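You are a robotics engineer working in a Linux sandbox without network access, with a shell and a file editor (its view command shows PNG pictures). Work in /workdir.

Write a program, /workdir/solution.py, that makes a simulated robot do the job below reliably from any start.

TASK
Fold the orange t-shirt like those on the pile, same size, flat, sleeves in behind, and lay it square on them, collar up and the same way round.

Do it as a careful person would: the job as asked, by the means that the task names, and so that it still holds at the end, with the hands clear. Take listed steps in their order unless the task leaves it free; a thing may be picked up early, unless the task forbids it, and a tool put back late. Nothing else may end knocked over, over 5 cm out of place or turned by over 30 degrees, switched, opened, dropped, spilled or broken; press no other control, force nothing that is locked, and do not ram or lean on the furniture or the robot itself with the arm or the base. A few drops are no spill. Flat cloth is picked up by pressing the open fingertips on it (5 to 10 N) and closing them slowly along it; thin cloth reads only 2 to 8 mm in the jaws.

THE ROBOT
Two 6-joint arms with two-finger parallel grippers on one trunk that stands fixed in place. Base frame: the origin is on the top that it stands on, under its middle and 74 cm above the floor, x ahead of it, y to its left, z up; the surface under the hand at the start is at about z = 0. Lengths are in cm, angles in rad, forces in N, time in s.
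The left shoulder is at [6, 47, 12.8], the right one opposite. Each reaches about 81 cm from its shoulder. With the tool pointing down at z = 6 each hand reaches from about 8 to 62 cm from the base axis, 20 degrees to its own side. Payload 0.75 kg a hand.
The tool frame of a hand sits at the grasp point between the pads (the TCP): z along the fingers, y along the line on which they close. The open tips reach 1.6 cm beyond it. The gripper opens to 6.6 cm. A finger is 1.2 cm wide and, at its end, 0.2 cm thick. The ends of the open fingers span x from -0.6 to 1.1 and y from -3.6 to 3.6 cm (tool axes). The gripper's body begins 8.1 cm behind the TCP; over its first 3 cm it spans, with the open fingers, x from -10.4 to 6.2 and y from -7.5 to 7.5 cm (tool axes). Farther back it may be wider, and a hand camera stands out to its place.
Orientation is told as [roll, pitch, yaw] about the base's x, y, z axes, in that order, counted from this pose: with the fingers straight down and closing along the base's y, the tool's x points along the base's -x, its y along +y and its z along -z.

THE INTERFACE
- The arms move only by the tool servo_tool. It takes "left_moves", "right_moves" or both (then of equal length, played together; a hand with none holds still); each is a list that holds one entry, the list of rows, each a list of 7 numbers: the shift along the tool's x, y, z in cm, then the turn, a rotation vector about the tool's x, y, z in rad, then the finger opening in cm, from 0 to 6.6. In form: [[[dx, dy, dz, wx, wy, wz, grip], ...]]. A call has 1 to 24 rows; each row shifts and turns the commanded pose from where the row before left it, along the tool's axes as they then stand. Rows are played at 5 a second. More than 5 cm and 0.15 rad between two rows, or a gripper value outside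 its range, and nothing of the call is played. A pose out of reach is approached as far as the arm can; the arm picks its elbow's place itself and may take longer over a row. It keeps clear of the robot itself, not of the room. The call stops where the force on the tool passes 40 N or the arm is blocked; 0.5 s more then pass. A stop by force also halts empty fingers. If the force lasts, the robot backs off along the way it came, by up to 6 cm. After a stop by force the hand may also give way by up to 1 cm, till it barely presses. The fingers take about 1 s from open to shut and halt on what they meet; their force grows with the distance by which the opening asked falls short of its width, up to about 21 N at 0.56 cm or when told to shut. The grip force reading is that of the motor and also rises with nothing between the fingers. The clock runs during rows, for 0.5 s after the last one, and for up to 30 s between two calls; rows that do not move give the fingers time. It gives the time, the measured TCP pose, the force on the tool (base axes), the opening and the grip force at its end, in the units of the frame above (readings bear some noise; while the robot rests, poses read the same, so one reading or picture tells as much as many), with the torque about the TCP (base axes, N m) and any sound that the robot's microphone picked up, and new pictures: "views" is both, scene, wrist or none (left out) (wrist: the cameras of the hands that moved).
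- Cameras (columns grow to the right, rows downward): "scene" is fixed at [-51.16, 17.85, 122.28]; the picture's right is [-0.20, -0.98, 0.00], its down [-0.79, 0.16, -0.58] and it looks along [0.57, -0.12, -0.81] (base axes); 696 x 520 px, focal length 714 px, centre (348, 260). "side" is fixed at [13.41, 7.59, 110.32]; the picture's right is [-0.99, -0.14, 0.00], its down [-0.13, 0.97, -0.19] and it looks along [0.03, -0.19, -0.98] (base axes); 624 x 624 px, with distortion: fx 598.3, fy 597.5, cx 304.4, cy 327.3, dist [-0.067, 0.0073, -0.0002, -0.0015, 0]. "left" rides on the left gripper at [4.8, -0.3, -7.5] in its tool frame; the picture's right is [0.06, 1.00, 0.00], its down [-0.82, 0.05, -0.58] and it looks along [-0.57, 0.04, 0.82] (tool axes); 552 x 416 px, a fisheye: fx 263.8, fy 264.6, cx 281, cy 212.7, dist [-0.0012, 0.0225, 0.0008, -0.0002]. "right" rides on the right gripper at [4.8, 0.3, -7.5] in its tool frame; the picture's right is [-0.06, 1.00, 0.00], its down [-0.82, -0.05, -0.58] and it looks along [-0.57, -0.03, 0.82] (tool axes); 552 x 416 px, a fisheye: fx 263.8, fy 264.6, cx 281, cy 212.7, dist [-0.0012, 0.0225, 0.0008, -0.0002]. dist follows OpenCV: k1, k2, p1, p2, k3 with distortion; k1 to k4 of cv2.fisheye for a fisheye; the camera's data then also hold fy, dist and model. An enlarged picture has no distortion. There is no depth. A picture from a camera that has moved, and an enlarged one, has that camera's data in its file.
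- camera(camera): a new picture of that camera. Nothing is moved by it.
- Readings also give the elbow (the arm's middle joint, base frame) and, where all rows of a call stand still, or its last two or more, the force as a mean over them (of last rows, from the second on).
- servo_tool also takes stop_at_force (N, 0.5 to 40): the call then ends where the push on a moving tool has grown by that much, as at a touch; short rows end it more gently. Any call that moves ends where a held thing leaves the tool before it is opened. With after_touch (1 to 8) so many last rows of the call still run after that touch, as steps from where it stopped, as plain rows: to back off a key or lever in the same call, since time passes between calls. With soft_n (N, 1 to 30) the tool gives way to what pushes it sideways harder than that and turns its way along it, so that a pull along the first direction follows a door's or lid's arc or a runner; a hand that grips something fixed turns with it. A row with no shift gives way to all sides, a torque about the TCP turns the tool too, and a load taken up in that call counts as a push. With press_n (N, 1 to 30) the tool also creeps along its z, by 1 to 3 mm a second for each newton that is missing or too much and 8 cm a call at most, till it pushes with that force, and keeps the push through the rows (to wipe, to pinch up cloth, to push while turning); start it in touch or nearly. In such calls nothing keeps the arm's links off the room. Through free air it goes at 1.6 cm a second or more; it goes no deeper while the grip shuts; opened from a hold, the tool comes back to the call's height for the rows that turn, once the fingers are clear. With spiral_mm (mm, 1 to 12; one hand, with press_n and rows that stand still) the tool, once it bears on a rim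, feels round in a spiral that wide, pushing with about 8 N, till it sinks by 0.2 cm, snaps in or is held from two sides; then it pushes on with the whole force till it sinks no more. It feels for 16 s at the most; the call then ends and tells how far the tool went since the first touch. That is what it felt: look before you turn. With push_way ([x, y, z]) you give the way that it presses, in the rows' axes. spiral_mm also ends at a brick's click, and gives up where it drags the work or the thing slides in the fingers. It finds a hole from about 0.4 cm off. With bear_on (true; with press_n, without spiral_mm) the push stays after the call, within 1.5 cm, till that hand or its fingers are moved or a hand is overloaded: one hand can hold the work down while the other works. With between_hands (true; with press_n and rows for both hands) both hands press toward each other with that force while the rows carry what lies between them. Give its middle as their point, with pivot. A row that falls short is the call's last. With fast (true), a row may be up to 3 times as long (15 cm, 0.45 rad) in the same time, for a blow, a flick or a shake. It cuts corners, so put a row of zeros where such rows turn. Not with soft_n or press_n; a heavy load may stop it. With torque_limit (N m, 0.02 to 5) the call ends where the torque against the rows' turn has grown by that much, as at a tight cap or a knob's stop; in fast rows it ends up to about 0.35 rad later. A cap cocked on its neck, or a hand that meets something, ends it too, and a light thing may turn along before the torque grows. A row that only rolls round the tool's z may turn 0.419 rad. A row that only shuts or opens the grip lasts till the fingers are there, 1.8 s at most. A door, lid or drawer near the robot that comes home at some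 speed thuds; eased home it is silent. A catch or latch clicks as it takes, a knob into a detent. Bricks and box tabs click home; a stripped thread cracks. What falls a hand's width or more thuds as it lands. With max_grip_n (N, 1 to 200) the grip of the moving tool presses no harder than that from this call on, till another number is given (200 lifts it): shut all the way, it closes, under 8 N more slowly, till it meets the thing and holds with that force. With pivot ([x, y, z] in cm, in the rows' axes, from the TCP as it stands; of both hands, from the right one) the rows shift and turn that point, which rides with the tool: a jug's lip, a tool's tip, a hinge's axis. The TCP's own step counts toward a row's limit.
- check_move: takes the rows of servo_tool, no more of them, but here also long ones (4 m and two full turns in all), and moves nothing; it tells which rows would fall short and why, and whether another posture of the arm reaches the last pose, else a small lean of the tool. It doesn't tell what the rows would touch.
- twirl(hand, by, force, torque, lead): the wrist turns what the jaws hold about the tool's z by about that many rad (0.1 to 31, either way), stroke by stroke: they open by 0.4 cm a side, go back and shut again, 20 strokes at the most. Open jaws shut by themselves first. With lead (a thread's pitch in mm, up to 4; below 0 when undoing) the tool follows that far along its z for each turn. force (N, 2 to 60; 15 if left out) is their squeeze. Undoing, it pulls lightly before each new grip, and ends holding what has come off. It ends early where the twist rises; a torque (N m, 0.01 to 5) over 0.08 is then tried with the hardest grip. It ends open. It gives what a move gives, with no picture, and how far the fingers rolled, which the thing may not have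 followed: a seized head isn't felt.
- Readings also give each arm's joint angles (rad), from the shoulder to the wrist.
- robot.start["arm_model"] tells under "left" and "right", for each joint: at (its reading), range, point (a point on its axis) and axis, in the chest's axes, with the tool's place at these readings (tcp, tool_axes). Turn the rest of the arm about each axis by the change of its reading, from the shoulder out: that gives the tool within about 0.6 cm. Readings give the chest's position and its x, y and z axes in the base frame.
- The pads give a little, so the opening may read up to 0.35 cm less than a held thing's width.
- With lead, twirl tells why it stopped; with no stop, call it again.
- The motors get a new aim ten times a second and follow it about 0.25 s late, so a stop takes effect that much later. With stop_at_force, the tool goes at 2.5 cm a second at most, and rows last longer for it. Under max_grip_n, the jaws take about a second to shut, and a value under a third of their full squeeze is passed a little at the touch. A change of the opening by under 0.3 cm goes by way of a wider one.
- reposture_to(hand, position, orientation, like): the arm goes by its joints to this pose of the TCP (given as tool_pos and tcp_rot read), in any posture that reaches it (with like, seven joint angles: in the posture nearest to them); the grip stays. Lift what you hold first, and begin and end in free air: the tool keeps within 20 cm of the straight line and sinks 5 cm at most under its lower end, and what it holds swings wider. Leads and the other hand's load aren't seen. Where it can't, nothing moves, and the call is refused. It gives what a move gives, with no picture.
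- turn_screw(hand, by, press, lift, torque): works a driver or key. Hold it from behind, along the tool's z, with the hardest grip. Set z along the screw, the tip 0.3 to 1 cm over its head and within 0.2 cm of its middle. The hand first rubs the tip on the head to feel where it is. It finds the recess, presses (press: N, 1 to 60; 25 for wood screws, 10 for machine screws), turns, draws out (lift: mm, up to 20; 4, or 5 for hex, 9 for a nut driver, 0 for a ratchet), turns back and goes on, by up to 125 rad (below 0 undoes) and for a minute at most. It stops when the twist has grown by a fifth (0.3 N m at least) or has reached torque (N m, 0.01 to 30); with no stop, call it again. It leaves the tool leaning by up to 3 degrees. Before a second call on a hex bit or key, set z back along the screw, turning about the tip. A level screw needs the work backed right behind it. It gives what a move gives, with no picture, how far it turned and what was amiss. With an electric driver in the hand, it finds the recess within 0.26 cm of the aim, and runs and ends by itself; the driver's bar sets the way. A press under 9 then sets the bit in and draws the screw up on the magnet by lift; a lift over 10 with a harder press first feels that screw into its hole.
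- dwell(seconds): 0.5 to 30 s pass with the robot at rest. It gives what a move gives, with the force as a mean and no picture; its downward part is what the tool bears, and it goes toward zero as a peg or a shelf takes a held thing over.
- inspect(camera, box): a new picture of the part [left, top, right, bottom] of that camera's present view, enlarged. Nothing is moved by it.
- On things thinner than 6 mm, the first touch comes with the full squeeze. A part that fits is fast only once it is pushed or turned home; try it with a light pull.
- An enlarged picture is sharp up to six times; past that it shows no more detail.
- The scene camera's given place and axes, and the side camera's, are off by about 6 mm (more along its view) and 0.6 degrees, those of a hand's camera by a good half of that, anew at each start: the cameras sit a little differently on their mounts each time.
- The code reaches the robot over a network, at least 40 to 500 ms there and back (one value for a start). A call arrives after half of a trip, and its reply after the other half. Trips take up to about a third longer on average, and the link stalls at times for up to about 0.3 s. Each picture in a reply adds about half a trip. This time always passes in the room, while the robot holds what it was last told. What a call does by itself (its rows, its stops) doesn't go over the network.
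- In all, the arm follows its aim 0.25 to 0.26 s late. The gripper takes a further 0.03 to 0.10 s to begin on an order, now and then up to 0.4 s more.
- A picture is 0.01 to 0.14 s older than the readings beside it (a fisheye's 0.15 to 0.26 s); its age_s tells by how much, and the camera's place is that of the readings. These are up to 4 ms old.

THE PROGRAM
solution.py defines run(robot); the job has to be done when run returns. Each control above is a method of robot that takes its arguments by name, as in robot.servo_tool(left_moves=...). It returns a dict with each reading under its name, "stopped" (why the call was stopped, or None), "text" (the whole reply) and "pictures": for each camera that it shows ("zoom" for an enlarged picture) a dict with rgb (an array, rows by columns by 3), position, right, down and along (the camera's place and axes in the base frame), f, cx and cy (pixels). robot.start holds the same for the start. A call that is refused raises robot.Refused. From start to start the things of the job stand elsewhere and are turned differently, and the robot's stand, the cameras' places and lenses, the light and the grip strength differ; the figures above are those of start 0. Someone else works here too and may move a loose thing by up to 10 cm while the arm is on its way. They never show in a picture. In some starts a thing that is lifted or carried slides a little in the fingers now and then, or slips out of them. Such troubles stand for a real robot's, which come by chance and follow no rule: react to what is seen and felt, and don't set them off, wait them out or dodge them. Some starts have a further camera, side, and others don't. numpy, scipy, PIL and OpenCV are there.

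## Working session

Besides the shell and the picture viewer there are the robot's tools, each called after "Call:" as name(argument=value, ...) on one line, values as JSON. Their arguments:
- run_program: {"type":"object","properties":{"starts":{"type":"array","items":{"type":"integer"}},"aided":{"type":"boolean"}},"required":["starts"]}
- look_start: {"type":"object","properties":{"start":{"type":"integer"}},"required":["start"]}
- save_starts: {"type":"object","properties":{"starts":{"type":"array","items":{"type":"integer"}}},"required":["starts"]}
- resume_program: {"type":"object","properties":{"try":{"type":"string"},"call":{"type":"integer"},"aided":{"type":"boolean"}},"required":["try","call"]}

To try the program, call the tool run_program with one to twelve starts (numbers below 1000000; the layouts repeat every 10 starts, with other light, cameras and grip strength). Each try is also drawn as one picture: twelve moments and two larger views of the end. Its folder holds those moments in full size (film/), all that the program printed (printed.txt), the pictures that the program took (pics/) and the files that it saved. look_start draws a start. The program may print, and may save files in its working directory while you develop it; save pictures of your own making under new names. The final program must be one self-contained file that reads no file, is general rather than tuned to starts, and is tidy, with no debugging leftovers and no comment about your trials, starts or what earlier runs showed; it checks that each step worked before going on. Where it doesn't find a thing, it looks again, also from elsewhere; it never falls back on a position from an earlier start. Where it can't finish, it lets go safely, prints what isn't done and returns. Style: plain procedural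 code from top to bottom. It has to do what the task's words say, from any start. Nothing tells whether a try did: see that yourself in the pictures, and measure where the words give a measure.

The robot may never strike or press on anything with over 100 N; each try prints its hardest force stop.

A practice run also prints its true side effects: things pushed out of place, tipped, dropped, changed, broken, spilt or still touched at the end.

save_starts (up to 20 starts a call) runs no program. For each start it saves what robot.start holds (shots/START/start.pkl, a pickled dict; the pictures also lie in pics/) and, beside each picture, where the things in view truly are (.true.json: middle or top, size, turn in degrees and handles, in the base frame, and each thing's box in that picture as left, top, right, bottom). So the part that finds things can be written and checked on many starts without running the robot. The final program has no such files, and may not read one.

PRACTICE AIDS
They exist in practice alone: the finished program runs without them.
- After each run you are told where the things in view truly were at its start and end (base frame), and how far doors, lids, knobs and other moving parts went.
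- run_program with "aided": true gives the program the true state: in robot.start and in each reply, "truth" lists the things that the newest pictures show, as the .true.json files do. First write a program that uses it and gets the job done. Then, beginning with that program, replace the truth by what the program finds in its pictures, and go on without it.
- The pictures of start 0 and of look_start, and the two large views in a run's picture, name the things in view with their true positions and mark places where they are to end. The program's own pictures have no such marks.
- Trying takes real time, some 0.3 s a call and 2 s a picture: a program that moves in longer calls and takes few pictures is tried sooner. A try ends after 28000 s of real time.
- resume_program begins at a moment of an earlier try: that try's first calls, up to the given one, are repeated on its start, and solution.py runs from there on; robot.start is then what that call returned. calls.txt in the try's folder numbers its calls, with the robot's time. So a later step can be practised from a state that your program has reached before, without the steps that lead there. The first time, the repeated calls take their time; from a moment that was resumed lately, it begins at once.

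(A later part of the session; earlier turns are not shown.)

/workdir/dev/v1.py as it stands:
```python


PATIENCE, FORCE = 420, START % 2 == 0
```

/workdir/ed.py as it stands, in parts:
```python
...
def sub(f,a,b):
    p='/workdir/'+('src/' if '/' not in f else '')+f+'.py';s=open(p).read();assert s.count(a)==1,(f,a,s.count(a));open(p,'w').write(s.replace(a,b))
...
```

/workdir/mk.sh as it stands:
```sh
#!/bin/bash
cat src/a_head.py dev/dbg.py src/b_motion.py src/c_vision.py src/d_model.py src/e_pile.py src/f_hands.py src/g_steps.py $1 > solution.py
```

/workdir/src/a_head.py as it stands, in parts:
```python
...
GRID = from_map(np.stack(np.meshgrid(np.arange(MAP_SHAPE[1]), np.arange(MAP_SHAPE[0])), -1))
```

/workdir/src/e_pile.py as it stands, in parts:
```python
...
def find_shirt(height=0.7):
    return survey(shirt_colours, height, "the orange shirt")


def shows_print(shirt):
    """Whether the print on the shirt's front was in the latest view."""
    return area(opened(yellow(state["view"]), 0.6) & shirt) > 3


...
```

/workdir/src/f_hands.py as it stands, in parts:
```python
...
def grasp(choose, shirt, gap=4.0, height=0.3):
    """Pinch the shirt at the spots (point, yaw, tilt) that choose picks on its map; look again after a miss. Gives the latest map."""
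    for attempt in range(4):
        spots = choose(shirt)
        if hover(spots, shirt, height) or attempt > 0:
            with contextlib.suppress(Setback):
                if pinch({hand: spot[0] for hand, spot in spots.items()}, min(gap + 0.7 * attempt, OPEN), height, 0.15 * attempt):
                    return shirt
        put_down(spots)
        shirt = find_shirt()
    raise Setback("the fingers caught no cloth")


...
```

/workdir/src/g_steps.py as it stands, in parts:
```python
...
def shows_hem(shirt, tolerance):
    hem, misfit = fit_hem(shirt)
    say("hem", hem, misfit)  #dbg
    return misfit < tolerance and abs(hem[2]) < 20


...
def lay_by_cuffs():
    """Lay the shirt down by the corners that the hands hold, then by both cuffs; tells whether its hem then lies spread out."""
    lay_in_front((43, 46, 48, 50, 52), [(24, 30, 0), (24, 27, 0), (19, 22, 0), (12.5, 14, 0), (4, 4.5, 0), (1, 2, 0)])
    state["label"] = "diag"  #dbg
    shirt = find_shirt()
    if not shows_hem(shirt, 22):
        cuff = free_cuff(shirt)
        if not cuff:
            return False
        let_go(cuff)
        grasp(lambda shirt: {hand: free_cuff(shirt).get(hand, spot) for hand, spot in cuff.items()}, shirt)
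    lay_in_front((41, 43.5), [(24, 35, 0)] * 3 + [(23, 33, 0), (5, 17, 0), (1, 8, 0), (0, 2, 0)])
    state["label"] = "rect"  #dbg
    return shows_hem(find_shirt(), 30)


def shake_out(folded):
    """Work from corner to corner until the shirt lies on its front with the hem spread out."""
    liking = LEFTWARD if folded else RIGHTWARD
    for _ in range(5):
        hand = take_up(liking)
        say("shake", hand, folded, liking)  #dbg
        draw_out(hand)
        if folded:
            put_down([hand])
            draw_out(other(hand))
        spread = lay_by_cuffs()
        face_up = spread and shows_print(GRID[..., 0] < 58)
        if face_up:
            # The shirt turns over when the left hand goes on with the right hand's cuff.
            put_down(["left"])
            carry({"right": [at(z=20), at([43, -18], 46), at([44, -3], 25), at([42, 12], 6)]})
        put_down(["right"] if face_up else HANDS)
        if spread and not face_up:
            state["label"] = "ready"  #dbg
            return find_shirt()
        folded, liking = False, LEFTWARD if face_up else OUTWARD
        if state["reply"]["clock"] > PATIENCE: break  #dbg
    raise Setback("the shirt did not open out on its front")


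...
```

```bash
cd /workdir; cat src/c_vision.py src/d_model.py src/e_pile.py; cat ed.py; cat sm.sh
```

```text
# ---------------------------------------------------------------- pictures

def project(camera, points):
    """Pixels at which a camera shows points of the base frame."""
    rays = np.asarray(points, float) - np.asarray(camera["position"])
    x, y, z = (rays @ np.asarray(camera[axis]) for axis in ("right", "down", "along"))
    k = camera.get("dist")
    if camera.get("model") == "fisheye":
        r = np.hypot(x, y) + 1e-9
        t = np.arctan2(r, z)
        scale = t * np.polyval([k[3], k[2], k[1], k[0], 1], t * t) / r
        u, v = x * scale, y * scale
    else:
        u, v = x / np.maximum(z, 1e-3), y / np.maximum(z, 1e-3)
        if k is not None:
            r2 = np.minimum(u * u + v * v, 2)
            scale = np.polyval([k[4], k[1], k[0], 1], r2)
            u, v = (u * scale + 2 * k[2] * u * v + k[3] * (r2 + 2 * u * u),
                    v * scale + 2 * k[3] * u * v + k[2] * (r2 + 2 * v * v))
    return np.stack([camera["cx"] + camera["f"] * u, camera["cy"] + camera.get("fy", camera["f"]) * v], -1)


def channels(view):
    return cv2.GaussianBlur(view, (3, 3), 0).astype(np.float32).transpose(2, 0, 1)


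def orange(view):
    r, g, b = channels(view)
    return (r > 1.38 * g + 4) & (r > 1.8 * b + 4)


def yellow(view):
    r, g, b = channels(view)
    return (g > 1.45 * b + 4) & (r > g) & ~orange(view)


def shirt_colours(view):
    return orange(view) | yellow(view)


def pile_colour(view):
    """What has the colour of the largest dyed thing that is not orange."""
    colours = channels(view).transpose(1, 2, 0) + 4
    tint = np.log(colours) - np.log(colours).mean(-1, keepdims=True)
    tint -= np.median(tint[colours.min(-1) >= np.quantile(colours.min(-1), 0.8)], axis=0)
    strength = np.linalg.norm(tint, axis=-1)
    dyed = opened((strength > 0.3) & (tint[..., 0] < 0.1) & (colours.max(-1) > 40), 0.6)
    if not dyed.any():
        return dyed
    own = np.median(tint[largest_blob(dyed)], axis=0)
    return opened(dyed & (tint @ unit(own) > 0.93 * strength) & (strength > 0.55 * np.linalg.norm(own)), 0.6)


def disc(radius):
    size = 2 * int(round(radius * PX)) + 1
    return cv2.getStructuringElement(cv2.MORPH_ELLIPSE, (size, size))


def opened(mask, radius):
    return cv2.morphologyEx(mask.astype(np.uint8), cv2.MORPH_OPEN, disc(radius)) > 0


def widened(mask, radius):
    return cv2.dilate(mask.astype(np.uint8), disc(radius)) > 0


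def shifted(mask, shift):
    return ndimage.shift(mask, -np.asarray(shift) * PX, order=0)


def hull(mask):
    filled = np.zeros(mask.shape, np.uint8)
    if mask.any():
        cv2.fillConvexPoly(filled, cv2.convexHull(cv2.findNonZero(mask.astype(np.uint8))), 1)
    return filled > 0


def largest_blob(mask):
    mask = cv2.morphologyEx(mask.astype(np.uint8), cv2.MORPH_CLOSE, disc(0.4))
    contours = cv2.findContours(mask, cv2.RETR_EXTERNAL, cv2.CHAIN_APPROX_NONE)[0]
    blob = np.zeros(mask.shape, np.uint8)
    if contours:
        cv2.drawContours(blob, [max(contours, key=cv2.contourArea)], 0, 1, -1)
    return blob > 0


def outline(mask):
    contours = cv2.findContours(mask.astype(np.uint8), cv2.RETR_EXTERNAL, cv2.CHAIN_APPROX_NONE)[0]
    return from_map(max(contours, key=cv2.contourArea)[:, 0])


def area(mask):
    return mask.sum() / PX ** 2


def inward(mask, point, radius=4.0):
    """The direction from a point on the outline into the cloth."""
    return unit(GRID[mask & (distance(GRID, point) < radius)].mean(0) - point)


def top_view(name, camera, height):
    """A picture redrawn on the table map, true for things at the given height, and where nothing hides these."""
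    eye = np.asarray(camera["position"])
    rays = np.dstack([GRID, np.full(MAP_SHAPE, height)]) - eye
    view = cv2.remap(np.ascontiguousarray(camera["rgb"]), project(camera, eye + rays).astype(np.float32), None, cv2.INTER_LINEAR)
    if name in HANDS:
        position, axes = measured_pose(name)
        eye, rays = (eye - position) @ axes, rays @ axes
        at_tips = eye + rays * ((TIP - eye[2]) / np.maximum(rays[..., 2:], 1e-3))
        hidden = (at_tips[..., 0] < 1.0) & (np.abs(at_tips[..., 1]) > state["reply"][name + "_finger_gap"] / 2 - 0.6)
    else:
        behind = (eye[0] + rays[..., 0] * (1 - SHELF_Z / eye[2]) > SHELF_X).astype(np.uint8)
        for point in MAST[MAST[:, 2] < 0.8 * eye[2]]:
            scale = (eye[2] - height) / (eye[2] - point[2])
            cv2.circle(behind, to_map(eye + scale * (point - eye)).astype(int).tolist(), int(2.6 * scale * PX), 1, -1)
        hidden = behind > 0
    colours = channels(view)
    light = colours.max(0)
    dark = (light < 0.35 * np.quantile(light, 0.9)) & (np.ptp(colours, axis=0) < 0.35 * light + 6)
    return view, ~hidden & ~widened(opened(dark, 0.8), 0.6)


def offset(mask, known, second_view, weight, most=4):
    """How far a second view of a thing lies from the first, and the weighted area on which they still differ."""
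    def overlap(first, second):
        return cv2.matchTemplate(np.pad(first, most * PX).astype(np.float32), (second * weight).astype(np.float32), cv2.TM_CCORR)

    mismatch = (overlap(mask & known, ~second_view) + overlap(~mask & known, second_view)) / PX ** 2
    shifts = np.stack(np.indices(mismatch.shape), -1) / PX - most
    best = np.unravel_index(np.argmin(mismatch + 0.25 * (shifts ** 2).sum(-1)), mismatch.shape)
    return shifts[best], float(mismatch[best])


# ---------------------------------------------------------------- the shirt's shape

# The flat shirt in its own frame: x toward the collar; the other side is the mirror image.
NECK, SEAM, CUFF, UNDER_CUFF, ARMPIT, HEM = np.array(
    [[21.5, 5.4], [15.7, 15.6], [10.5, 24.7], [3.5, 19.6], [3.8, 15.6], [-21.3, 15.6]])
MIRROR = np.array([1.0, -1.0])
BODY = np.array([NECK, SEAM, HEM, HEM * MIRROR, SEAM * MIRROR, NECK * MIRROR])
SLEEVE = np.array([SEAM, CUFF, UNDER_CUFF, ARMPIT])
STATIONS = np.arange(-17.0, 15, 3)


def fit_shape(mask, guess, parts, counts):
    """The frame near a guess in which a shape best explains a mask, and the area left unexplained.

    parts lists the shape's polygons with how surely each shows, counts is the part of the map that is compared.
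    """
    seen, weight = (cv2.resize(m.astype(np.float32), None, fx=0.5, fy=0.5, interpolation=cv2.INTER_AREA) for m in (mask, counts))

    def misfit(frame):
        expected = np.zeros_like(seen)
        for part, sureness in parts:
            cv2.fillConvexPoly(expected, np.round((to_map(placed(part, frame)) - 0.5) * 8).astype(np.int32), sureness, shift=4)
        return float((weight * (expected * (1 - seen) + seen * (expected == 0))).sum()) * 4 / PX ** 2

    for _ in range(2):
        best = optimize.minimize(misfit, guess, method="Nelder-Mead", options={
            "initial_simplex": np.vstack([guess, guess + np.diag([3, 3, 8])]), "maxfev": 120, "xatol": 0.05, "fatol": 0.1})
        guess = best.x
    return best.x, best.fun


def fit_flat(mask, guess, sleeves, counts):
    """Fit the flat shirt; sleeves tells how surely these lie spread out."""
    return fit_shape(mask, guess, [(SLEEVE, sleeves), (SLEEVE * MIRROR, sleeves), (BODY, 1.0)], counts)


def fit_hem(mask):
    """The frame (x outward) of the edge that looks most like the hem, and the area left unexplained."""
    points = GRID[::2, ::2][mask[::2, ::2]]
    fits = []
    for angle in range(-50, 51, 2):
        x, y = within(points, (0, 0, angle)).T
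        edge = np.quantile(x, 0.99) + 0.2
        band = y[x > edge - 8]
        misfit = 16 * HEM[1] + (len(band) - 2 * (np.abs(band - band.mean()) < HEM[1]).sum()) * 4 / PX ** 2
        fits.append((np.array([*placed([edge, band.mean()], np.array([0, 0, angle])), angle]), misfit))
    return min(fits, key=lambda fit: fit[1])


def farthest(mask, frame, direction, among=None):
    """The point of the outline that lies farthest in a direction; all in the coordinates of a frame."""
    points = within(outline(mask), frame)
    if among is not None:
        points = points[among(*points.T)]
    if not len(points):
        raise Setback("the shirt does not lie where it should")
    return points[np.argmax(points @ direction)]


def side_edge(mask, frame, along, side):
    return farthest(mask, frame, (0, side), lambda x, y: np.abs(x - along) < 0.7)[1]


def top_edge(mask, frame, across):
    return farthest(mask, frame, (1, 0), lambda x, y: np.abs(y - across) < 0.4)[0]


def box_around(mask, angle=None):
    """The frame, length and width of the smallest rectangle around a mask; x is near the angle or along the longer side."""
    middle, (length, width), turn = cv2.minAreaRect(outline(mask).astype(np.float32))
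    if angle is None:
        angle = turn + 90 * (length < width)
    if abs(wrap(turn - angle, 180)) > 45:
        length, width = width, length
    return np.array([*middle, angle + wrap(turn - angle, 90)]), length, width


# ---------------------------------------------------------------- looking

def fixed_cameras():
    """The fixed cameras, the one that shows the work best coming first."""
    pictures = state["robot"].start["pictures"]
    work = (np.abs(GRID - [34, 6]) < [25, 32]).all(-1)
    return sorted((name for name in ("side", "scene") if name in pictures),
                  key=lambda name: top_view(name, pictures[name], 0)[1][work].mean() + 0.25 * (name == "side"), reverse=True)


def survey(colours, height, what):
    """Map a thing by its colours, from more and more places until all of it has been seen."""
    found, known = np.zeros(MAP_SHAPE, bool), np.zeros(MAP_SHAPE, bool)
    holding = [fingertip(hand) for hand in HANDS if state[hand][6] == 0]
    matters = np.all([distance(GRID, point) > radius for point, radius in
                      [((0, 0), 7), *[(point, 13) for point in SHOULDER.values()], *[(point, 18) for point in holding]]], axis=0)
    missing = found
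    for source in state["cameras"] + ([] if holding else [(32, 20), (32, -14)]):
        name = source
        if source not in state["cameras"]:
            spot = GRID[largest_blob(missing)].mean(0) if missing.any() else np.array(source)
            spot = np.clip(spot, (18, -28), (48, 30))
            name = "left" if spot[1] > 0 else "right"
            move({name: [at(z=28, grip=OPEN), at(spot, yaw=bearing(name, spot), tilt=(0, 0)), at()]})
        reply = state["robot"].camera(camera=name)
        keep(state.pop("label", "more"), reply)  #dbg
        view, free = top_view(name, reply["pictures"][name], height)
        if name in HANDS:
            step_aside([name])
        part = opened(colours(view) & free, 0.2)
        if found.any():
            shift, _ = offset(found, known, part, free & widened(missing, 8))
            part, free = shifted(part, -shift), shifted(free, -shift)
        else:
            state["view"] = view
        found, known = found | part & ~known, known | free
        pieces = ndimage.label(widened(found, 0.4) | ~known)[0]
        thing = found & np.isin(pieces, pieces[largest_blob(found) & found][:1])
        mask = largest_blob(thing | hull(thing) & ~known)
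        missing = widened(mask, 1.0) & ~known & matters
        if area(mask) > 120 and area(missing) < 4:
            break
    if area(mask) < 120:
        raise Setback(f"{what} is nowhere to be seen")
    return mask


def find_shirt(height=0.7):
    return survey(shirt_colours, height, "the orange shirt")


def shows_print(shirt):
    """Whether the print on the shirt's front was in the latest view."""
    return area(opened(yellow(state["view"]), 0.6) & shirt) > 3


def find_pile():
    """The top shirt of the pile: its frame (x toward the collar, where it is narrower), size and outline."""
    mask = survey(pile_colour, PILE_TOP - 0.5, "the pile")
    frame, length, width = box_around(mask)
    along = within(GRID[mask], frame)[:, 0]
    frame[2] = wrap(frame[2] + 180 * ((along > length / 2 - 2).sum() > (along < 2 - length / 2).sum()))
    say("pile", frame, length, width)  #dbg
    shape = within(cv2.convexHull(outline(mask).astype(np.float32))[:, 0], frame)
    return {"frame": frame, "length": length + ROUNDED_EDGES, "width": width + ROUNDED_EDGES, "shape": shape}


def follow_pile():
    """See whether the pile has been moved, going by as much of it as shows."""
    pile, name = state["pile"], state["cameras"][0]
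    reply = state["robot"].camera(camera=name)
    keep("follow", reply)  #dbg
    view, free = top_view(name, reply["pictures"][name], PILE_TOP - 0.5)
    counts = free & ~widened(shirt_colours(view), 1.0) & (distance(GRID, pile["frame"]) < 36)
    seen, frame = pile_colour(view) & counts, pile["frame"]
    expected = cv2.fillConvexPoly(np.zeros(MAP_SHAPE, np.uint8), np.round(to_map(placed(pile["shape"], frame))).astype(np.int32), 1) > 0
    guesses = [frame] + ([np.array([*GRID[seen].mean(0), frame[2]])] if area(seen) > 100 else [])
    moved, misfit = min((fit_shape(seen, guess, [(pile["shape"], 1.0)], counts) for guess in guesses), key=lambda fit: fit[1])
    say("follow", moved - frame, misfit, area((seen ^ expected) & counts), area(seen & ~expected))  #dbg
    if area(seen & ~expected) > 8 and misfit < area((seen ^ expected) & counts) - 15:
        pile["frame"] = moved
        say("pile", moved)  #dbg
    return pile["frame"]


import sys; sys.path.insert(0,'/workdir')
import re
def sub(f,a,b):
    p='/workdir/'+('src/' if '/' not in f else '')+f+'.py';s=open(p).read();assert s.count(a)==1,(f,a,s.count(a));open(p,'w').write(s.replace(a,b))
def func(f,name,new):
    p='/workdir/src/'+f+'.py';s=open(p).read()
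    m=re.search(r'^def '+name+r'\(.*?(?=^def |^# -----|\Z)',s,re.S|re.M);assert m,name
    open(p,'w').write(s[:m.start()]+(new.strip('\n')+'\n\n\n' if new else '')+s[m.end():])
for d in runs/$1_start*; do echo "== ${d:14}"; grep -h "^SETBACK\|^slope\|^half\|^end\|^shake\|^strip\|passed its\|leant\|out of reach" $d/log.txt | sed 's/Traceback.*//;s/\^\^.*//;s/^strip \[.*\]/strip/;s/(the readings.*//' | cut -c1-${2:-130} | tr '\n' ';' ; echo; done
```

```bash
cd /workdir; python - <<'E'
from ed import *
sub('g_steps','''then by both cuffs; tells whether its hem then lies spread out."""''','''then by both cuffs; gives its map if the hem then lies spread out."""''')
sub('g_steps','''        if not cuff:
            return False
''','''        if not cuff:
            return None
''')
sub('g_steps','''    return shows_hem(find_shirt(), 30)
''','''    shirt = find_shirt()
    return shirt if shows_hem(shirt, 30) else None
''')
sub('g_steps','''        spread = lay_by_cuffs()
        face_up = spread and shows_print(GRID[..., 0] < 58)
''','''        spread = lay_by_cuffs()
        face_up = spread is not None and shows_print(spread)
''')
sub('g_steps','''        if spread and not face_up:''','''        if spread is not None and not face_up:''')
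E
./mk.sh dev/v1.py; cat fake.py | head -80; time python3 fake.py 3; tail -30 /tmp/f/x_start3/log.txt | cut -c1-220
```

```text
"""dry run: kinematic robot, synthetic masks"""
import pickle,os,sys,time,numpy as np,cv2
from scipy.spatial.transform import Rotation as Rot
src=open('/workdir/solution.py').read()
n=sys.argv[1] if len(sys.argv)>1 else '2'
os.makedirs('/tmp/f/x_start'+n,exist_ok=True);os.chdir('/tmp/f/x_start'+n);os.system('rm -f *')
st=pickle.load(open(f'/workdir/shots/{n}/start.pkl','rb'))
D=np.diag([-1.,1,-1]);g={}
class R:
    start=st; Refused=ValueError; rows=0; calls=0
    P={h:[np.array(st[h+'_tool_pos'])+[0,0,.5],Rot.from_euler('xyz',st[h+'_tcp_rot']).as_matrix()@D] for h in('left','right')};now=dict(st)
    def servo_tool(s,**k):
        hs=[h for h in('left','right') if h+'_moves' in k];close=99;low=99;post=99
        for i in range(len(k[hs[0]+'_moves'][0])):
            for h in hs:
                a=np.array(k[h+'_moves'][0]);r=a[i]
                assert 1<=len(a)<=24 and np.linalg.norm(r[:3])<=5 and np.linalg.norm(r[3:6])<=.15
                p,A=s.P[h];s.P[h]=[p+A@r[:3],A@Rot.from_rotvec(r[3:6]).as_matrix()]
                s.now.update({h+'_tool_pos':s.P[h][0].tolist(),h+'_tcp_rot':Rot.from_matrix(s.P[h][1]@D).as_euler('xyz').tolist(),h+'_finger_gap':max(.3,r[6]),h+'_ft_force':[0,0,9]})
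                w=np.linalg.norm(s.P[h][0]-20*s.P[h][1][:,2]-g['SHOULDER'][h])
                if w>58.5: g['say']('FAR',h,w,s.P[h][0])
            H=[p+(g['HAND_HULL']+[0,0,1.6])@A.T for p,A in s.P.values()]
            u=np.random.RandomState(0).randn(600,3);u/=np.linalg.norm(u,axis=1)[:,None]
            H=[np.vstack([x,x-5*A[:,2]]) for x,(p,A) in zip(H,s.P.values())]
            M=g['MAST'][10:70:4];post=min(post,*[((x@u.T).min(0)-M@u.T).max(1).min()-2.5 for x in H])
            close=min(close,((H[0]@u.T).min(0)-(H[1]@u.T).max(0)).max());low=min(low,min(x[:,2].min() for x in H))
        if close<1.5 or low<1.5 or post<3: g['say']('CLOSE',close,'LOW',low,'POST',post,s.now['clock'],*[s.P[h][0] for h in hs])
        s.rows+=len(a);s.calls+=1;s.now['clock']=round(s.rows*.2+s.calls*.8,1)
        return dict(s.now)
    def camera(s,camera): return dict(s.now,pictures={camera:st['pictures'][camera]})
    def inspect(s,camera,box): return dict(s.now,pictures={'zoom':st['pictures'][camera]})
exec(src,g)
def poly(ps,frame):
    m=np.zeros(g['MAP_SHAPE'],np.uint8)
    for p in ps: cv2.fillPoly(m,[np.round(g['to_map'](g['placed'](p,np.array(frame,float)))).astype(np.int32)],1)
    return m>0
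def rect(a,b,w,v=None): v=v or w;return np.array([[a,w],[b,w],[b,-v],[a,-v]])
real=g['find_shirt'];flats=[]
def look(*a,**k):
    name=g['state'].get('label')
    if name=='start': return real()
    g['say']('look',name);g['state'].pop('label',None)
    if name=='dragged': return poly([rect(0,38,4)],(46,-2,90))
    flat=[g['BODY'],g['SLEEVE'],g['SLEEVE']*g['MIRROR']]
    if name=='diag': return poly(flat,(30,11,41))&(g['GRID'][...,0]>30)
    if name in('rect','ready'): return poly([rect(27,49,14.5)],(0,6,0))
    P=g['state']['second' if flats else 'place'];flats.append(1)
    if name=='side': name=['hem1','sleeve-1','hem-1'][min(len(flats)-2,2)]
    if name=='sleeve1': return poly([rect(-21,-5,15.6),rect(-5,21,9,19.5)],P)
    if name=='hem1': return poly(flat,P)&poly([rect(-30,30,8.8,40)],P)
    if name=='sleeve-1': return poly([rect(-21,-5,9,15.6),rect(-5,21,9)],P)
    if name in('hem-1','fix'): return poly([rect(-21,21,8.8)],P)
    if name=='mid': return poly([rect(-21,3,9.0)],P)
    if name=='half': return poly([rect(-26,-2.5,9.0)],P)
    if name=='end': return poly([rect(-11,11,9.3)],g['state']['pile']['frame']+[0,0,0])
    return poly(flat,P)
g['find_shirt']=look;g['offset0']=g['offset'];g['offset']=lambda *a:(g['offset0'](*a)[0]*0,0)
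t=time.process_time();r=R();g['run'](r);print('ok',r.now['clock'],'s cpu',time.process_time()-t)
The orange shirt lies folded on the pile.
ok 182.8 s cpu 4.124027185999999
  [3s 153.0] l [36.6, 16.2, -0.0, -124.1, -18.5, -27.3, 5.0] err [-0.0, -0.0, -0.3] F [0, 0, 9] gap 5.0
  [3s 153.0] r [30.0, 5.6, -0.2, 55.9, 18.5, 27.3, 5.0] err [0.0, 0.0, -0.7] F [0, 0, 9] gap 5.0
  [3s 154.8] l [36.6, 16.2, -0.9, -124.1, -18.5, -27.3, 0.0] err [-0.0, -0.0, -0.3] F [0, 0, 9] gap 0.3
  [3s 154.8] r [30.0, 5.6, -1.7, 55.9, 18.5, 27.3, 0.0] err [0.0, 0.0, -0.7] F [0, 0, 9] gap 0.3
held at [-11.1, 6.1] [-10.6, -6.4]
  [3s 158.2] l [46.7, 9.4, 32.1, -124.1, -18.5, -27.3, 0.0] err [-0.0, -0.0, -0.3] F [0, 0, 9] gap 0.3
  [3s 158.2] r [40.1, -1.2, 32.1, 55.9, 18.5, 27.3, 0.0] err [0.0, 0.0, -0.7] F [0, 0, 9] gap 0.3
#15 hang
#16 follow
follow [-0.2, 0.0, -0.2] 17.6 11.6 0.0
  [4s 161.0] l [32.1, -12.4, 31.0, -107.7, -10.0, -31.4, 0.0] err [0.0, 0.0, -0.3] F [0, 0, 9] gap 0.3
  [4s 161.0] r [28.8, -24.4, 30.2, 72.3, 10.0, 31.4, 0.0] err [0.0, 0.0, -0.7] F [0, 0, 9] gap 0.3
#17 hang2
  [4s 164.0] l [12.8, -6.2, 6.7, -107.7, -34.1, -14.9, 0.0] err [0.0, -0.0, -0.3] F [0, 0, 9] gap 0.3
  [4s 164.0] r [9.5, -18.3, 6.4, 72.3, -14.1, 47.9, 0.0] err [0.0, 0.0, -0.7] F [0, 0, 9] gap 0.3
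  [4s 165.0] l [12.8, -6.2, 6.7, -107.7, -34.1, -14.9, 0.0] err [0.0, -0.0, -0.3] F [0, 0, 9] gap 0.3
  [4s 165.0] r [9.5, -18.3, 6.4, 72.3, -14.1, 47.9, 0.0] err [0.0, 0.0, -0.7] F [0, 0, 9] gap 0.3
#18 held_end
  [4s 166.8] l [12.8, -6.2, 16.2, -107.7, -34.1, -14.9, 3.5] err [0.0, -0.0, -0.3] F [0, 0, 9] gap 3.5
  [4s 166.8] r [9.5, -18.3, 16.2, 72.3, -14.1, 47.9, 3.5] err [0.0, 0.0, -0.7] F [0, 0, 9] gap 3.5
  [4s 170.8] l [27.0, 54.0, 26.0, 18.4, 0.0, 0.0, 3.5] err [0.0, -0.0, -0.3] F [0, 0, 9] gap 3.5
  [4s 170.8] r [30.0, -38.0, 26.0, 20.6, 0.0, 0.0, 3.5] err [-0.0, 0.0, -0.7] F [0, 0, 9] gap 3.5
  [4s 176.4] r [14.1, -8.3, 13.2, 78.2, 0.0, 0.0, 4.0] err [0.0, -0.0, -0.7] F [0, 0, 9] gap 4.0
  [4s 180.8] r [16.8, -18.8, 13.2, 69.1, 0.0, 0.0, 4.0] err [0.0, 0.0, -0.7] F [0, 0, 9] gap 4.0
  [4s 182.8] r [30.0, -38.0, 26.0, 20.6, 0.0, 0.0, 4.0] err [-0.0, 0.0, -0.7] F [0, 0, 9] gap 4.0
#19 follow
follow [-0.2, 0.0, -0.2] 17.6 11.6 0.0
look end
#20 zend
end [0.0, -0.1] 0.1 22.3 18.8 fill 99.7 edges [[-0.1, 0.0], [-0.2, 0.1]] collar 0.1
real	0m5.176s
user	0m4.853s
sys	0m0.507s
```

Call:
run_program(starts=[300,301,302,303,304,305,306,307,308,309,310,311])

```text
start 300: the program ran to its end; ended at 340 s after 164 calls; force stops 0; side effects: none; picture: runs/027_start300/film.png
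truly, at the start (base frame, cm): orange t-shirt middle [11.1, 21.4, 2.6], its own corners (two of the hem, then the upper outer ends) [[12.9, 20.7, 0.1], [9.5, 26.5, 0.1], [7.3, 30.1, 0.5], [17.8, 14.1, 0.1]], the middle of its top edge [11.1, 32.9, 0.1], 24% lying open; wool dryer ball middle [51.4, -43.0, 3.3], turned -94.0 degrees; shirt basket middle [25.4, 72.0, 3.8], turned 0.0 degrees; wool dryer ball middle [50.4, 73.0, 3.3], turned -93.0 degrees
truly, at the end (base frame, cm): orange t-shirt middle [35.8, 5.6, 1.4], its own corners (two of the hem, then the upper outer ends) [[52.9, 18.9, 0.2], [47.3, -10.2, 0.1], [33.9, -16.3, 1.0], [27.3, 30.7, 0.6]], the middle of its top edge [39.6, 8.6, 0.6], 56% lying open; shirt basket middle [25.4, 72.0, 3.8], turned 0.0 degrees; wool dryer ball middle [51.4, -43.0, 3.3], turned -94.0 degrees; folded blue t-shirt middle [21.4, -9.1, 3.1], turned -64.0 degrees; wool dryer ball middle [50.4, 73.0, 3.3], turned -93.0 degrees; folded teal t-shirt middle [22.1, -8.6, 1.0], turned -66.0 degrees
The orange shirt lies folded on the pile.
spread again

start 301: the program ran to its end; ended at 249 s after 107 calls; force stops 0; side effects: none; picture: runs/027_start301/film.png
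truly, at the start (base frame, cm): orange t-shirt middle [11.1, 21.4, 2.6], its own corners (two of the hem, then the upper outer ends) [[12.9, 20.7, 0.1], [9.5, 26.5, 0.1], [7.3, 30.1, 0.5], [17.8, 14.1, 0.1]], the middle of its top edge [11.1, 32.9, 0.1], 24% lying open; wool dryer ball middle [51.4, -43.0, 3.3], turned -94.0 degrees; shirt basket middle [25.4, 72.0, 3.8], turned 0.0 degrees; folded blue t-shirt middle [22.7, -12.1, 3.1], turned -59.0 degrees; folded teal t-shirt middle [23.3, -11.6, 1.0], turned -62.0 degrees
truly, at the end (base frame, cm): orange t-shirt middle [21.6, -13.0, 5.5], its own corners (two of the hem, then the upper outer ends) [[24.6, -7.1, 5.1], [28.6, -11.2, 5.2], [25.1, -15.3, 5.6], [22.5, -10.8, 4.7]], the middle of its top edge [31.5, -6.3, 4.3], 30% lying open; shirt basket middle [25.4, 72.0, 3.8], turned 0.0 degrees; wool dryer ball middle [51.4, -43.0, 3.3], turned -94.0 degrees; folded blue t-shirt middle [22.7, -12.1, 3.1], turned -59.0 degrees; folded teal t-shirt middle [23.3, -11.6, 1.0], turned -62.0 degrees; wool dryer ball middle [50.4, 73.0, 3.3], turned -93.0 degrees
The orange shirt lies folded on the pile.

start 302: the program ran to its end; ended at 312 s after 140 calls; force stops 0; side effects: none; picture: runs/027_start302/film.png
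truly, at the start (base frame, cm): orange t-shirt middle [11.1, 21.4, 2.6], its own corners (two of the hem, then the upper outer ends) [[12.9, 20.7, 0.1], [9.5, 26.5, 0.1], [7.3, 30.1, 0.5], [17.8, 14.1, 0.1]], the middle of its top edge [11.1, 32.9, 0.1], 24% lying open; wool dryer ball middle [51.4, -43.0, 3.3], turned -94.0 degrees; folded blue t-shirt middle [18.6, -14.0, 3.1], turned -95.0 degrees; folded teal t-shirt middle [19.6, -14.2, 1.0], turned -98.0 degrees
truly, at the end (base frame, cm): orange t-shirt middle [40.2, 7.6, 0.9], its own corners (two of the hem, then the upper outer ends) [[56.5, 24.3, 0.2], [53.7, -4.4, 0.1], [33.5, -16.1, 1.0], [30.6, 27.9, 0.1]], the middle of its top edge [42.9, 7.7, 0.6], 63% lying open; shirt basket middle [25.4, 72.0, 3.8], turned 0.0 degrees; wool dryer ball middle [51.4, -43.0, 3.3], turned -94.0 degrees; folded blue t-shirt middle [18.6, -14.0, 3.1], turned -95.0 degrees; folded teal t-shirt middle [19.6, -14.2, 1.0], turned -98.0 degrees; wool dryer ball middle [50.4, 73.0, 3.3], turned -93.0 degrees
The orange shirt lies folded on the pile.
spread again

start 303: the program ran to its end; ended at 480 s after 204 calls; force stops 0; side effects: none; picture: runs/027_start303/film.png
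truly, at the start (base frame, cm): orange t-shirt middle [11.1, 21.4, 2.6], its own corners (two of the hem, then the upper outer ends) [[12.9, 20.7, 0.1], [9.5, 26.5, 0.1], [7.3, 30.1, 0.5], [17.8, 14.1, 0.1]], the middle of its top edge [11.1, 32.9, 0.1], 24% lying open; wool dryer ball middle [51.4, -43.0, 3.3], turned -94.0 degrees; folded blue t-shirt middle [20.0, -15.9, 3.1], turned -109.0 degrees; folded teal t-shirt middle [20.9, -15.7, 1.0], turned -111.0 degrees; shirt basket middle [25.4, 72.0, 3.8], turned 0.0 degrees
truly, at the end (base frame, cm): orange t-shirt middle [45.0, -6.4, 2.1], its own corners (two of the hem, then the upper outer ends) [[36.3, -8.6, 1.1], [52.4, -18.5, 0.1], [41.3, -9.3, 0.1], [45.5, 10.5, 1.4]], the middle of its top edge [49.3, -4.4, 0.2], 28% lying open; shirt basket middle [25.4, 72.0, 3.8], turned 0.0 degrees; wool dryer ball middle [51.4, -43.0, 3.3], turned -94.0 degrees; folded blue t-shirt middle [19.7, -16.0, 3.1], turned -109.0 degrees; folded teal t-shirt middle [20.9, -15.7, 1.0], turned -111.0 degrees; wool dryer ball middle [50.4, 73.0, 3.3], turned -93.0 degrees
Not done: the orange shirt does not lie neatly folded on the pile, because the shirt did not open out on its front.

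start 304: the program ran to its end; ended at 431 s after 183 calls; force stops 0; side effects: none; picture: runs/027_start304/film.png
truly, at the start (base frame, cm): orange t-shirt middle [11.1, 21.4, 2.6], its own corners (two of the hem, then the upper outer ends) [[12.9, 20.7, 0.1], [9.5, 26.5, 0.1], [7.3, 30.1, 0.5], [17.8, 14.1, 0.1]], the middle of its top edge [11.1, 32.9, 0.1], 24% lying open; wool dryer ball middle [51.4, -43.0, 3.3], turned -94.0 degrees; folded blue t-shirt middle [16.3, -16.0, 3.1], turned -95.0 degrees; folded teal t-shirt middle [17.3, -16.2, 1.0], turned -98.0 degrees
truly, at the end (base frame, cm): orange t-shirt middle [48.5, 12.4, 3.0], its own corners (two of the hem, then the upper outer ends) [[44.1, 6.0, 0.3], [52.6, 6.3, 0.1], [38.5, 23.9, 0.8], [48.5, 14.3, 9.4]], the middle of its top edge [51.5, 14.7, 2.3], 21% lying open; shirt basket middle [25.4, 72.0, 3.8], turned 0.0 degrees; wool dryer ball middle [51.4, -43.0, 3.3], turned -94.0 degrees; folded blue t-shirt middle [16.3, -16.0, 3.1], turned -95.0 degrees; folded teal t-shirt middle [17.3, -16.2, 1.0], turned -98.0 degrees; wool dryer ball middle [50.4, 73.0, 3.3], turned -93.0 degrees
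Not done: the orange shirt does not lie neatly folded on the pile, because the cloth slipped out of the fingers.

start 305: the program ran to its end; ended at 620 s after 280 calls; force stops 0; side effects: none; picture: runs/027_start305/film.png
truly, at the start (base frame, cm): orange t-shirt middle [11.1, 21.4, 2.6], its own corners (two of the hem, then the upper outer ends) [[12.9, 20.7, 0.1], [9.5, 26.5, 0.1], [7.3, 30.1, 0.5], [17.8, 14.1, 0.1]], the middle of its top edge [11.1, 32.9, 0.1], 24% lying open; wool dryer ball middle [51.4, -43.0, 3.3], turned -94.0 degrees; shirt basket middle [25.4, 72.0, 3.8], turned 0.0 degrees; wool dryer ball middle [50.4, 73.0, 3.3], turned -93.0 degrees
truly, at the end (base frame, cm): orange t-shirt middle [19.0, -4.3, 5.2], its own corners (two of the hem, then the upper outer ends) [[24.8, 7.3, 5.1], [24.7, -8.1, 4.6], [22.0, -8.3, 5.0], [23.5, 0.2, 4.7]], the middle of its top edge [30.6, -5.6, 4.1], 33% lying open; shirt basket middle [25.4, 72.0, 3.8], turned 0.0 degrees; wool dryer ball middle [51.4, -43.0, 3.3], turned -94.0 degrees; wool dryer ball middle [50.4, 73.0, 3.3], turned -93.0 degrees; folded blue t-shirt middle [18.8, -3.6, 3.1], turned -86.0 degrees; folded teal t-shirt middle [20.0, -2.8, 1.0], turned -88.0 degrees
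Not done: the orange shirt does not lie neatly folded on the pile, because the fold came loose on the way to the pile.

start 306: the program ran to its end; ended at 341 s after 141 calls; force stops 0; side effects: none; picture: runs/027_start306/film.png
truly, at the start (base frame, cm): orange t-shirt middle [11.1, 21.4, 2.6], its own corners (two of the hem, then the upper outer ends) [[12.9, 20.7, 0.1], [9.5, 26.5, 0.1], [7.3, 30.1, 0.5], [17.8, 14.1, 0.1]], the middle of its top edge [11.1, 32.9, 0.1], 24% lying open; wool dryer ball middle [51.4, -43.0, 3.3], turned -94.0 degrees; folded blue t-shirt middle [19.9, -13.7, 3.1], turned -85.0 degrees; folded teal t-shirt middle [21.2, -12.9, 1.0], turned -88.0 degrees
truly, at the end (base frame, cm): orange t-shirt middle [35.5, 10.1, 1.1], its own corners (two of the hem, then the upper outer ends) [[48.9, 17.7, 0.2], [49.3, -11.6, 1.0], [29.9, -7.6, 4.6], [32.9, 30.8, 2.0]], the middle of its top edge [35.5, 15.2, 0.6], 62% lying open; shirt basket middle [25.4, 72.0, 3.8], turned 0.0 degrees; wool dryer ball middle [51.4, -43.0, 3.3], turned -94.0 degrees; folded blue t-shirt middle [19.9, -13.7, 3.1], turned -85.0 degrees; folded teal t-shirt middle [21.2, -12.9, 1.0], turned -88.0 degrees; wool dryer ball middle [50.4, 73.0, 3.3], turned -93.0 degrees
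The orange shirt lies folded on the pile.
spread again

start 307: the program ran to its end; ended at 483 s after 232 calls; force stops 0; side effects: none; picture: runs/027_start307/film.png
truly, at the start (base frame, cm): orange t-shirt middle [11.1, 21.4, 2.6], its own corners (two of the hem, then the upper outer ends) [[12.9, 20.7, 0.1], [9.5, 26.5, 0.1], [7.3, 30.1, 0.5], [17.8, 14.1, 0.1]], the middle of its top edge [11.1, 32.9, 0.1], 24% lying open; wool dryer ball middle [51.4, -43.0, 3.3], turned -94.0 degrees
truly, at the end (base frame, cm): orange t-shirt middle [20.5, -2.7, 5.5], its own corners (two of the hem, then the upper outer ends) [[23.7, 1.5, 5.7], [28.2, -6.8, 5.0], [28.7, -7.0, 5.1], [20.5, 0.3, 5.0]], the middle of its top edge [30.3, 1.2, 4.3], 28% lying open; shirt basket middle [25.4, 72.0, 3.8], turned 0.0 degrees; wool dryer ball middle [51.4, -43.0, 3.3], turned -94.0 degrees; wool dryer ball middle [50.4, 73.0, 3.3], turned -93.0 degrees; folded blue t-shirt middle [21.3, -2.6, 3.1], turned -83.0 degrees
The orange shirt lies folded on the pile.

start 308: the program ran to its end; ended at 527 s after 228 calls; force stops 0; side effects: none; picture: runs/027_start308/film.png
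truly, at the start (base frame, cm): orange t-shirt middle [11.1, 21.4, 2.6], its own corners (two of the hem, then the upper outer ends) [[12.9, 20.7, 0.1], [9.5, 26.5, 0.1], [7.3, 30.1, 0.5], [17.8, 14.1, 0.1]], the middle of its top edge [11.1, 32.9, 0.1], 24% lying open; wool dryer ball middle [51.4, -43.0, 3.3], turned -94.0 degrees; folded blue t-shirt middle [17.0, -17.8, 3.1], turned -109.0 degrees; folded teal t-shirt middle [17.9, -17.6, 1.0], turned -111.0 degrees
truly, at the end (base frame, cm): orange t-shirt middle [43.1, -8.5, 1.8], its own corners (two of the hem, then the upper outer ends) [[37.0, -17.8, 0.7], [51.9, -11.4, 0.1], [32.5, -14.3, 1.0], [45.1, 12.3, 0.8]], the middle of its top edge [45.4, -5.0, 0.2], 32% lying open; shirt basket middle [25.4, 72.0, 3.8], turned 0.0 degrees; wool dryer ball middle [51.4, -43.0, 3.3], turned -94.0 degrees; folded blue t-shirt middle [17.0, -17.8, 3.1], turned -109.0 degrees; folded teal t-shirt middle [17.9, -17.6, 1.0], turned -111.0 degrees; wool dryer ball middle [50.4, 73.0, 3.3], turned -93.0 degrees
The orange shirt lies folded on the pile.
Not done: the orange shirt does not lie neatly folded on the pile, because the shirt did not open out on its front.

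start 309: the program ran to its end; ended at 611 s after 262 calls; force stops 0; side effects: none; picture: runs/027_start309/film.png
truly, at the start (base frame, cm): orange t-shirt middle [11.1, 21.4, 2.6], its own corners (two of the hem, then the upper outer ends) [[12.9, 20.7, 0.1], [9.5, 26.5, 0.1], [7.3, 30.1, 0.5], [17.8, 14.1, 0.1]], the middle of its top edge [11.1, 32.9, 0.1], 24% lying open; wool dryer ball middle [51.4, -43.0, 3.3], turned -94.0 degrees; shirt basket middle [25.4, 72.0, 3.8], turned 0.0 degrees; wool dryer ball middle [50.4, 73.0, 3.3], turned -93.0 degrees; folded blue t-shirt middle [20.3, -12.7, 3.1], turned -100.0 degrees; folded teal t-shirt middle [21.3, -12.9, 1.0], turned -103.0 degrees
truly, at the end (base frame, cm): orange t-shirt middle [18.9, -12.7, 5.5], its own corners (two of the hem, then the upper outer ends) [[24.7, -11.4, 6.8], [27.3, -19.0, 4.9], [20.4, -13.7, 4.9], [22.4, -5.0, 5.3]], the middle of its top edge [27.8, -16.4, 4.3], 27% lying open; shirt basket middle [25.4, 72.0, 3.8], turned 0.0 degrees; wool dryer ball middle [51.4, -43.0, 3.3], turned -94.0 degrees; folded blue t-shirt middle [20.3, -12.7, 3.1], turned -100.0 degrees; folded teal t-shirt middle [21.3, -12.9, 1.0], turned -103.0 degrees; wool dryer ball middle [50.4, 73.0, 3.3], turned -93.0 degrees
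The orange shirt lies folded on the pile.

start 310: the program ran to its end; ended at 480 s after 229 calls; force stops 0; side effects: none; picture: runs/027_start310/film.png
truly, at the start (base frame, cm): orange t-shirt middle [11.1, 21.4, 2.6], its own corners (two of the hem, then the upper outer ends) [[12.9, 20.7, 0.1], [9.5, 26.5, 0.1], [7.3, 30.1, 0.5], [17.8, 14.1, 0.1]], the middle of its top edge [11.1, 32.9, 0.1], 24% lying open; wool dryer ball middle [51.4, -43.0, 3.3], turned -94.0 degrees
truly, at the end (base frame, cm): orange t-shirt middle [31.1, 4.1, 3.1], its own corners (two of the hem, then the upper outer ends) [[32.0, -12.6, 4.8], [37.1, -16.5, 1.1], [35.4, -4.9, 3.0], [30.2, 22.0, 0.1]], the middle of its top edge [34.1, 17.6, 1.0], 29% lying open; shirt basket middle [25.4, 72.0, 3.8], turned 0.0 degrees; wool dryer ball middle [51.4, -43.0, 3.3], turned -94.0 degrees; wool dryer ball middle [50.4, 73.0, 3.3], turned -93.0 degrees; folded blue t-shirt middle [20.4, -9.1, 3.1], turned -65.0 degrees; folded teal t-shirt middle [22.0, -8.6, 1.0], turned -66.0 degrees
Not done: the orange shirt does not lie neatly folded on the pile, because the shirt did not open out on its front.

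start 311: the program ran to its end; ended at 222 s after 98 calls; force stops 0; side effects: none; picture: runs/027_start311/film.png
truly, at the start (base frame, cm): orange t-shirt middle [11.1, 21.4, 2.6], its own corners (two of the hem, then the upper outer ends) [[12.9, 20.7, 0.1], [9.5, 26.5, 0.1], [7.3, 30.1, 0.5], [17.8, 14.1, 0.1]], the middle of its top edge [11.1, 32.9, 0.1], 24% lying open; wool dryer ball middle [51.4, -43.0, 3.3], turned -94.0 degrees; shirt basket middle [25.4, 72.0, 3.8], turned 0.0 degrees; folded blue t-shirt middle [22.7, -12.1, 3.1], turned -59.0 degrees; folded teal t-shirt middle [23.3, -11.6, 1.0], turned -62.0 degrees
truly, at the end (base frame, cm): orange t-shirt middle [21.9, -12.7, 5.4], its own corners (two of the hem, then the upper outer ends) [[24.0, -4.5, 5.6], [27.6, -11.2, 5.4], [26.0, -13.9, 5.6], [25.8, -6.6, 4.5]], the middle of its top edge [32.0, -6.7, 4.3], 31% lying open; shirt basket middle [25.4, 72.0, 3.8], turned 0.0 degrees; wool dryer ball middle [51.4, -43.0, 3.3], turned -94.0 degrees; folded blue t-shirt middle [22.7, -12.1, 3.1], turned -59.0 degrees; folded teal t-shirt middle [23.3, -11.6, 1.0], turned -62.0 degrees; wool dryer ball middle [50.4, 73.0, 3.3], turned -93.0 degrees
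The orange shirt lies folded on the pile.
```

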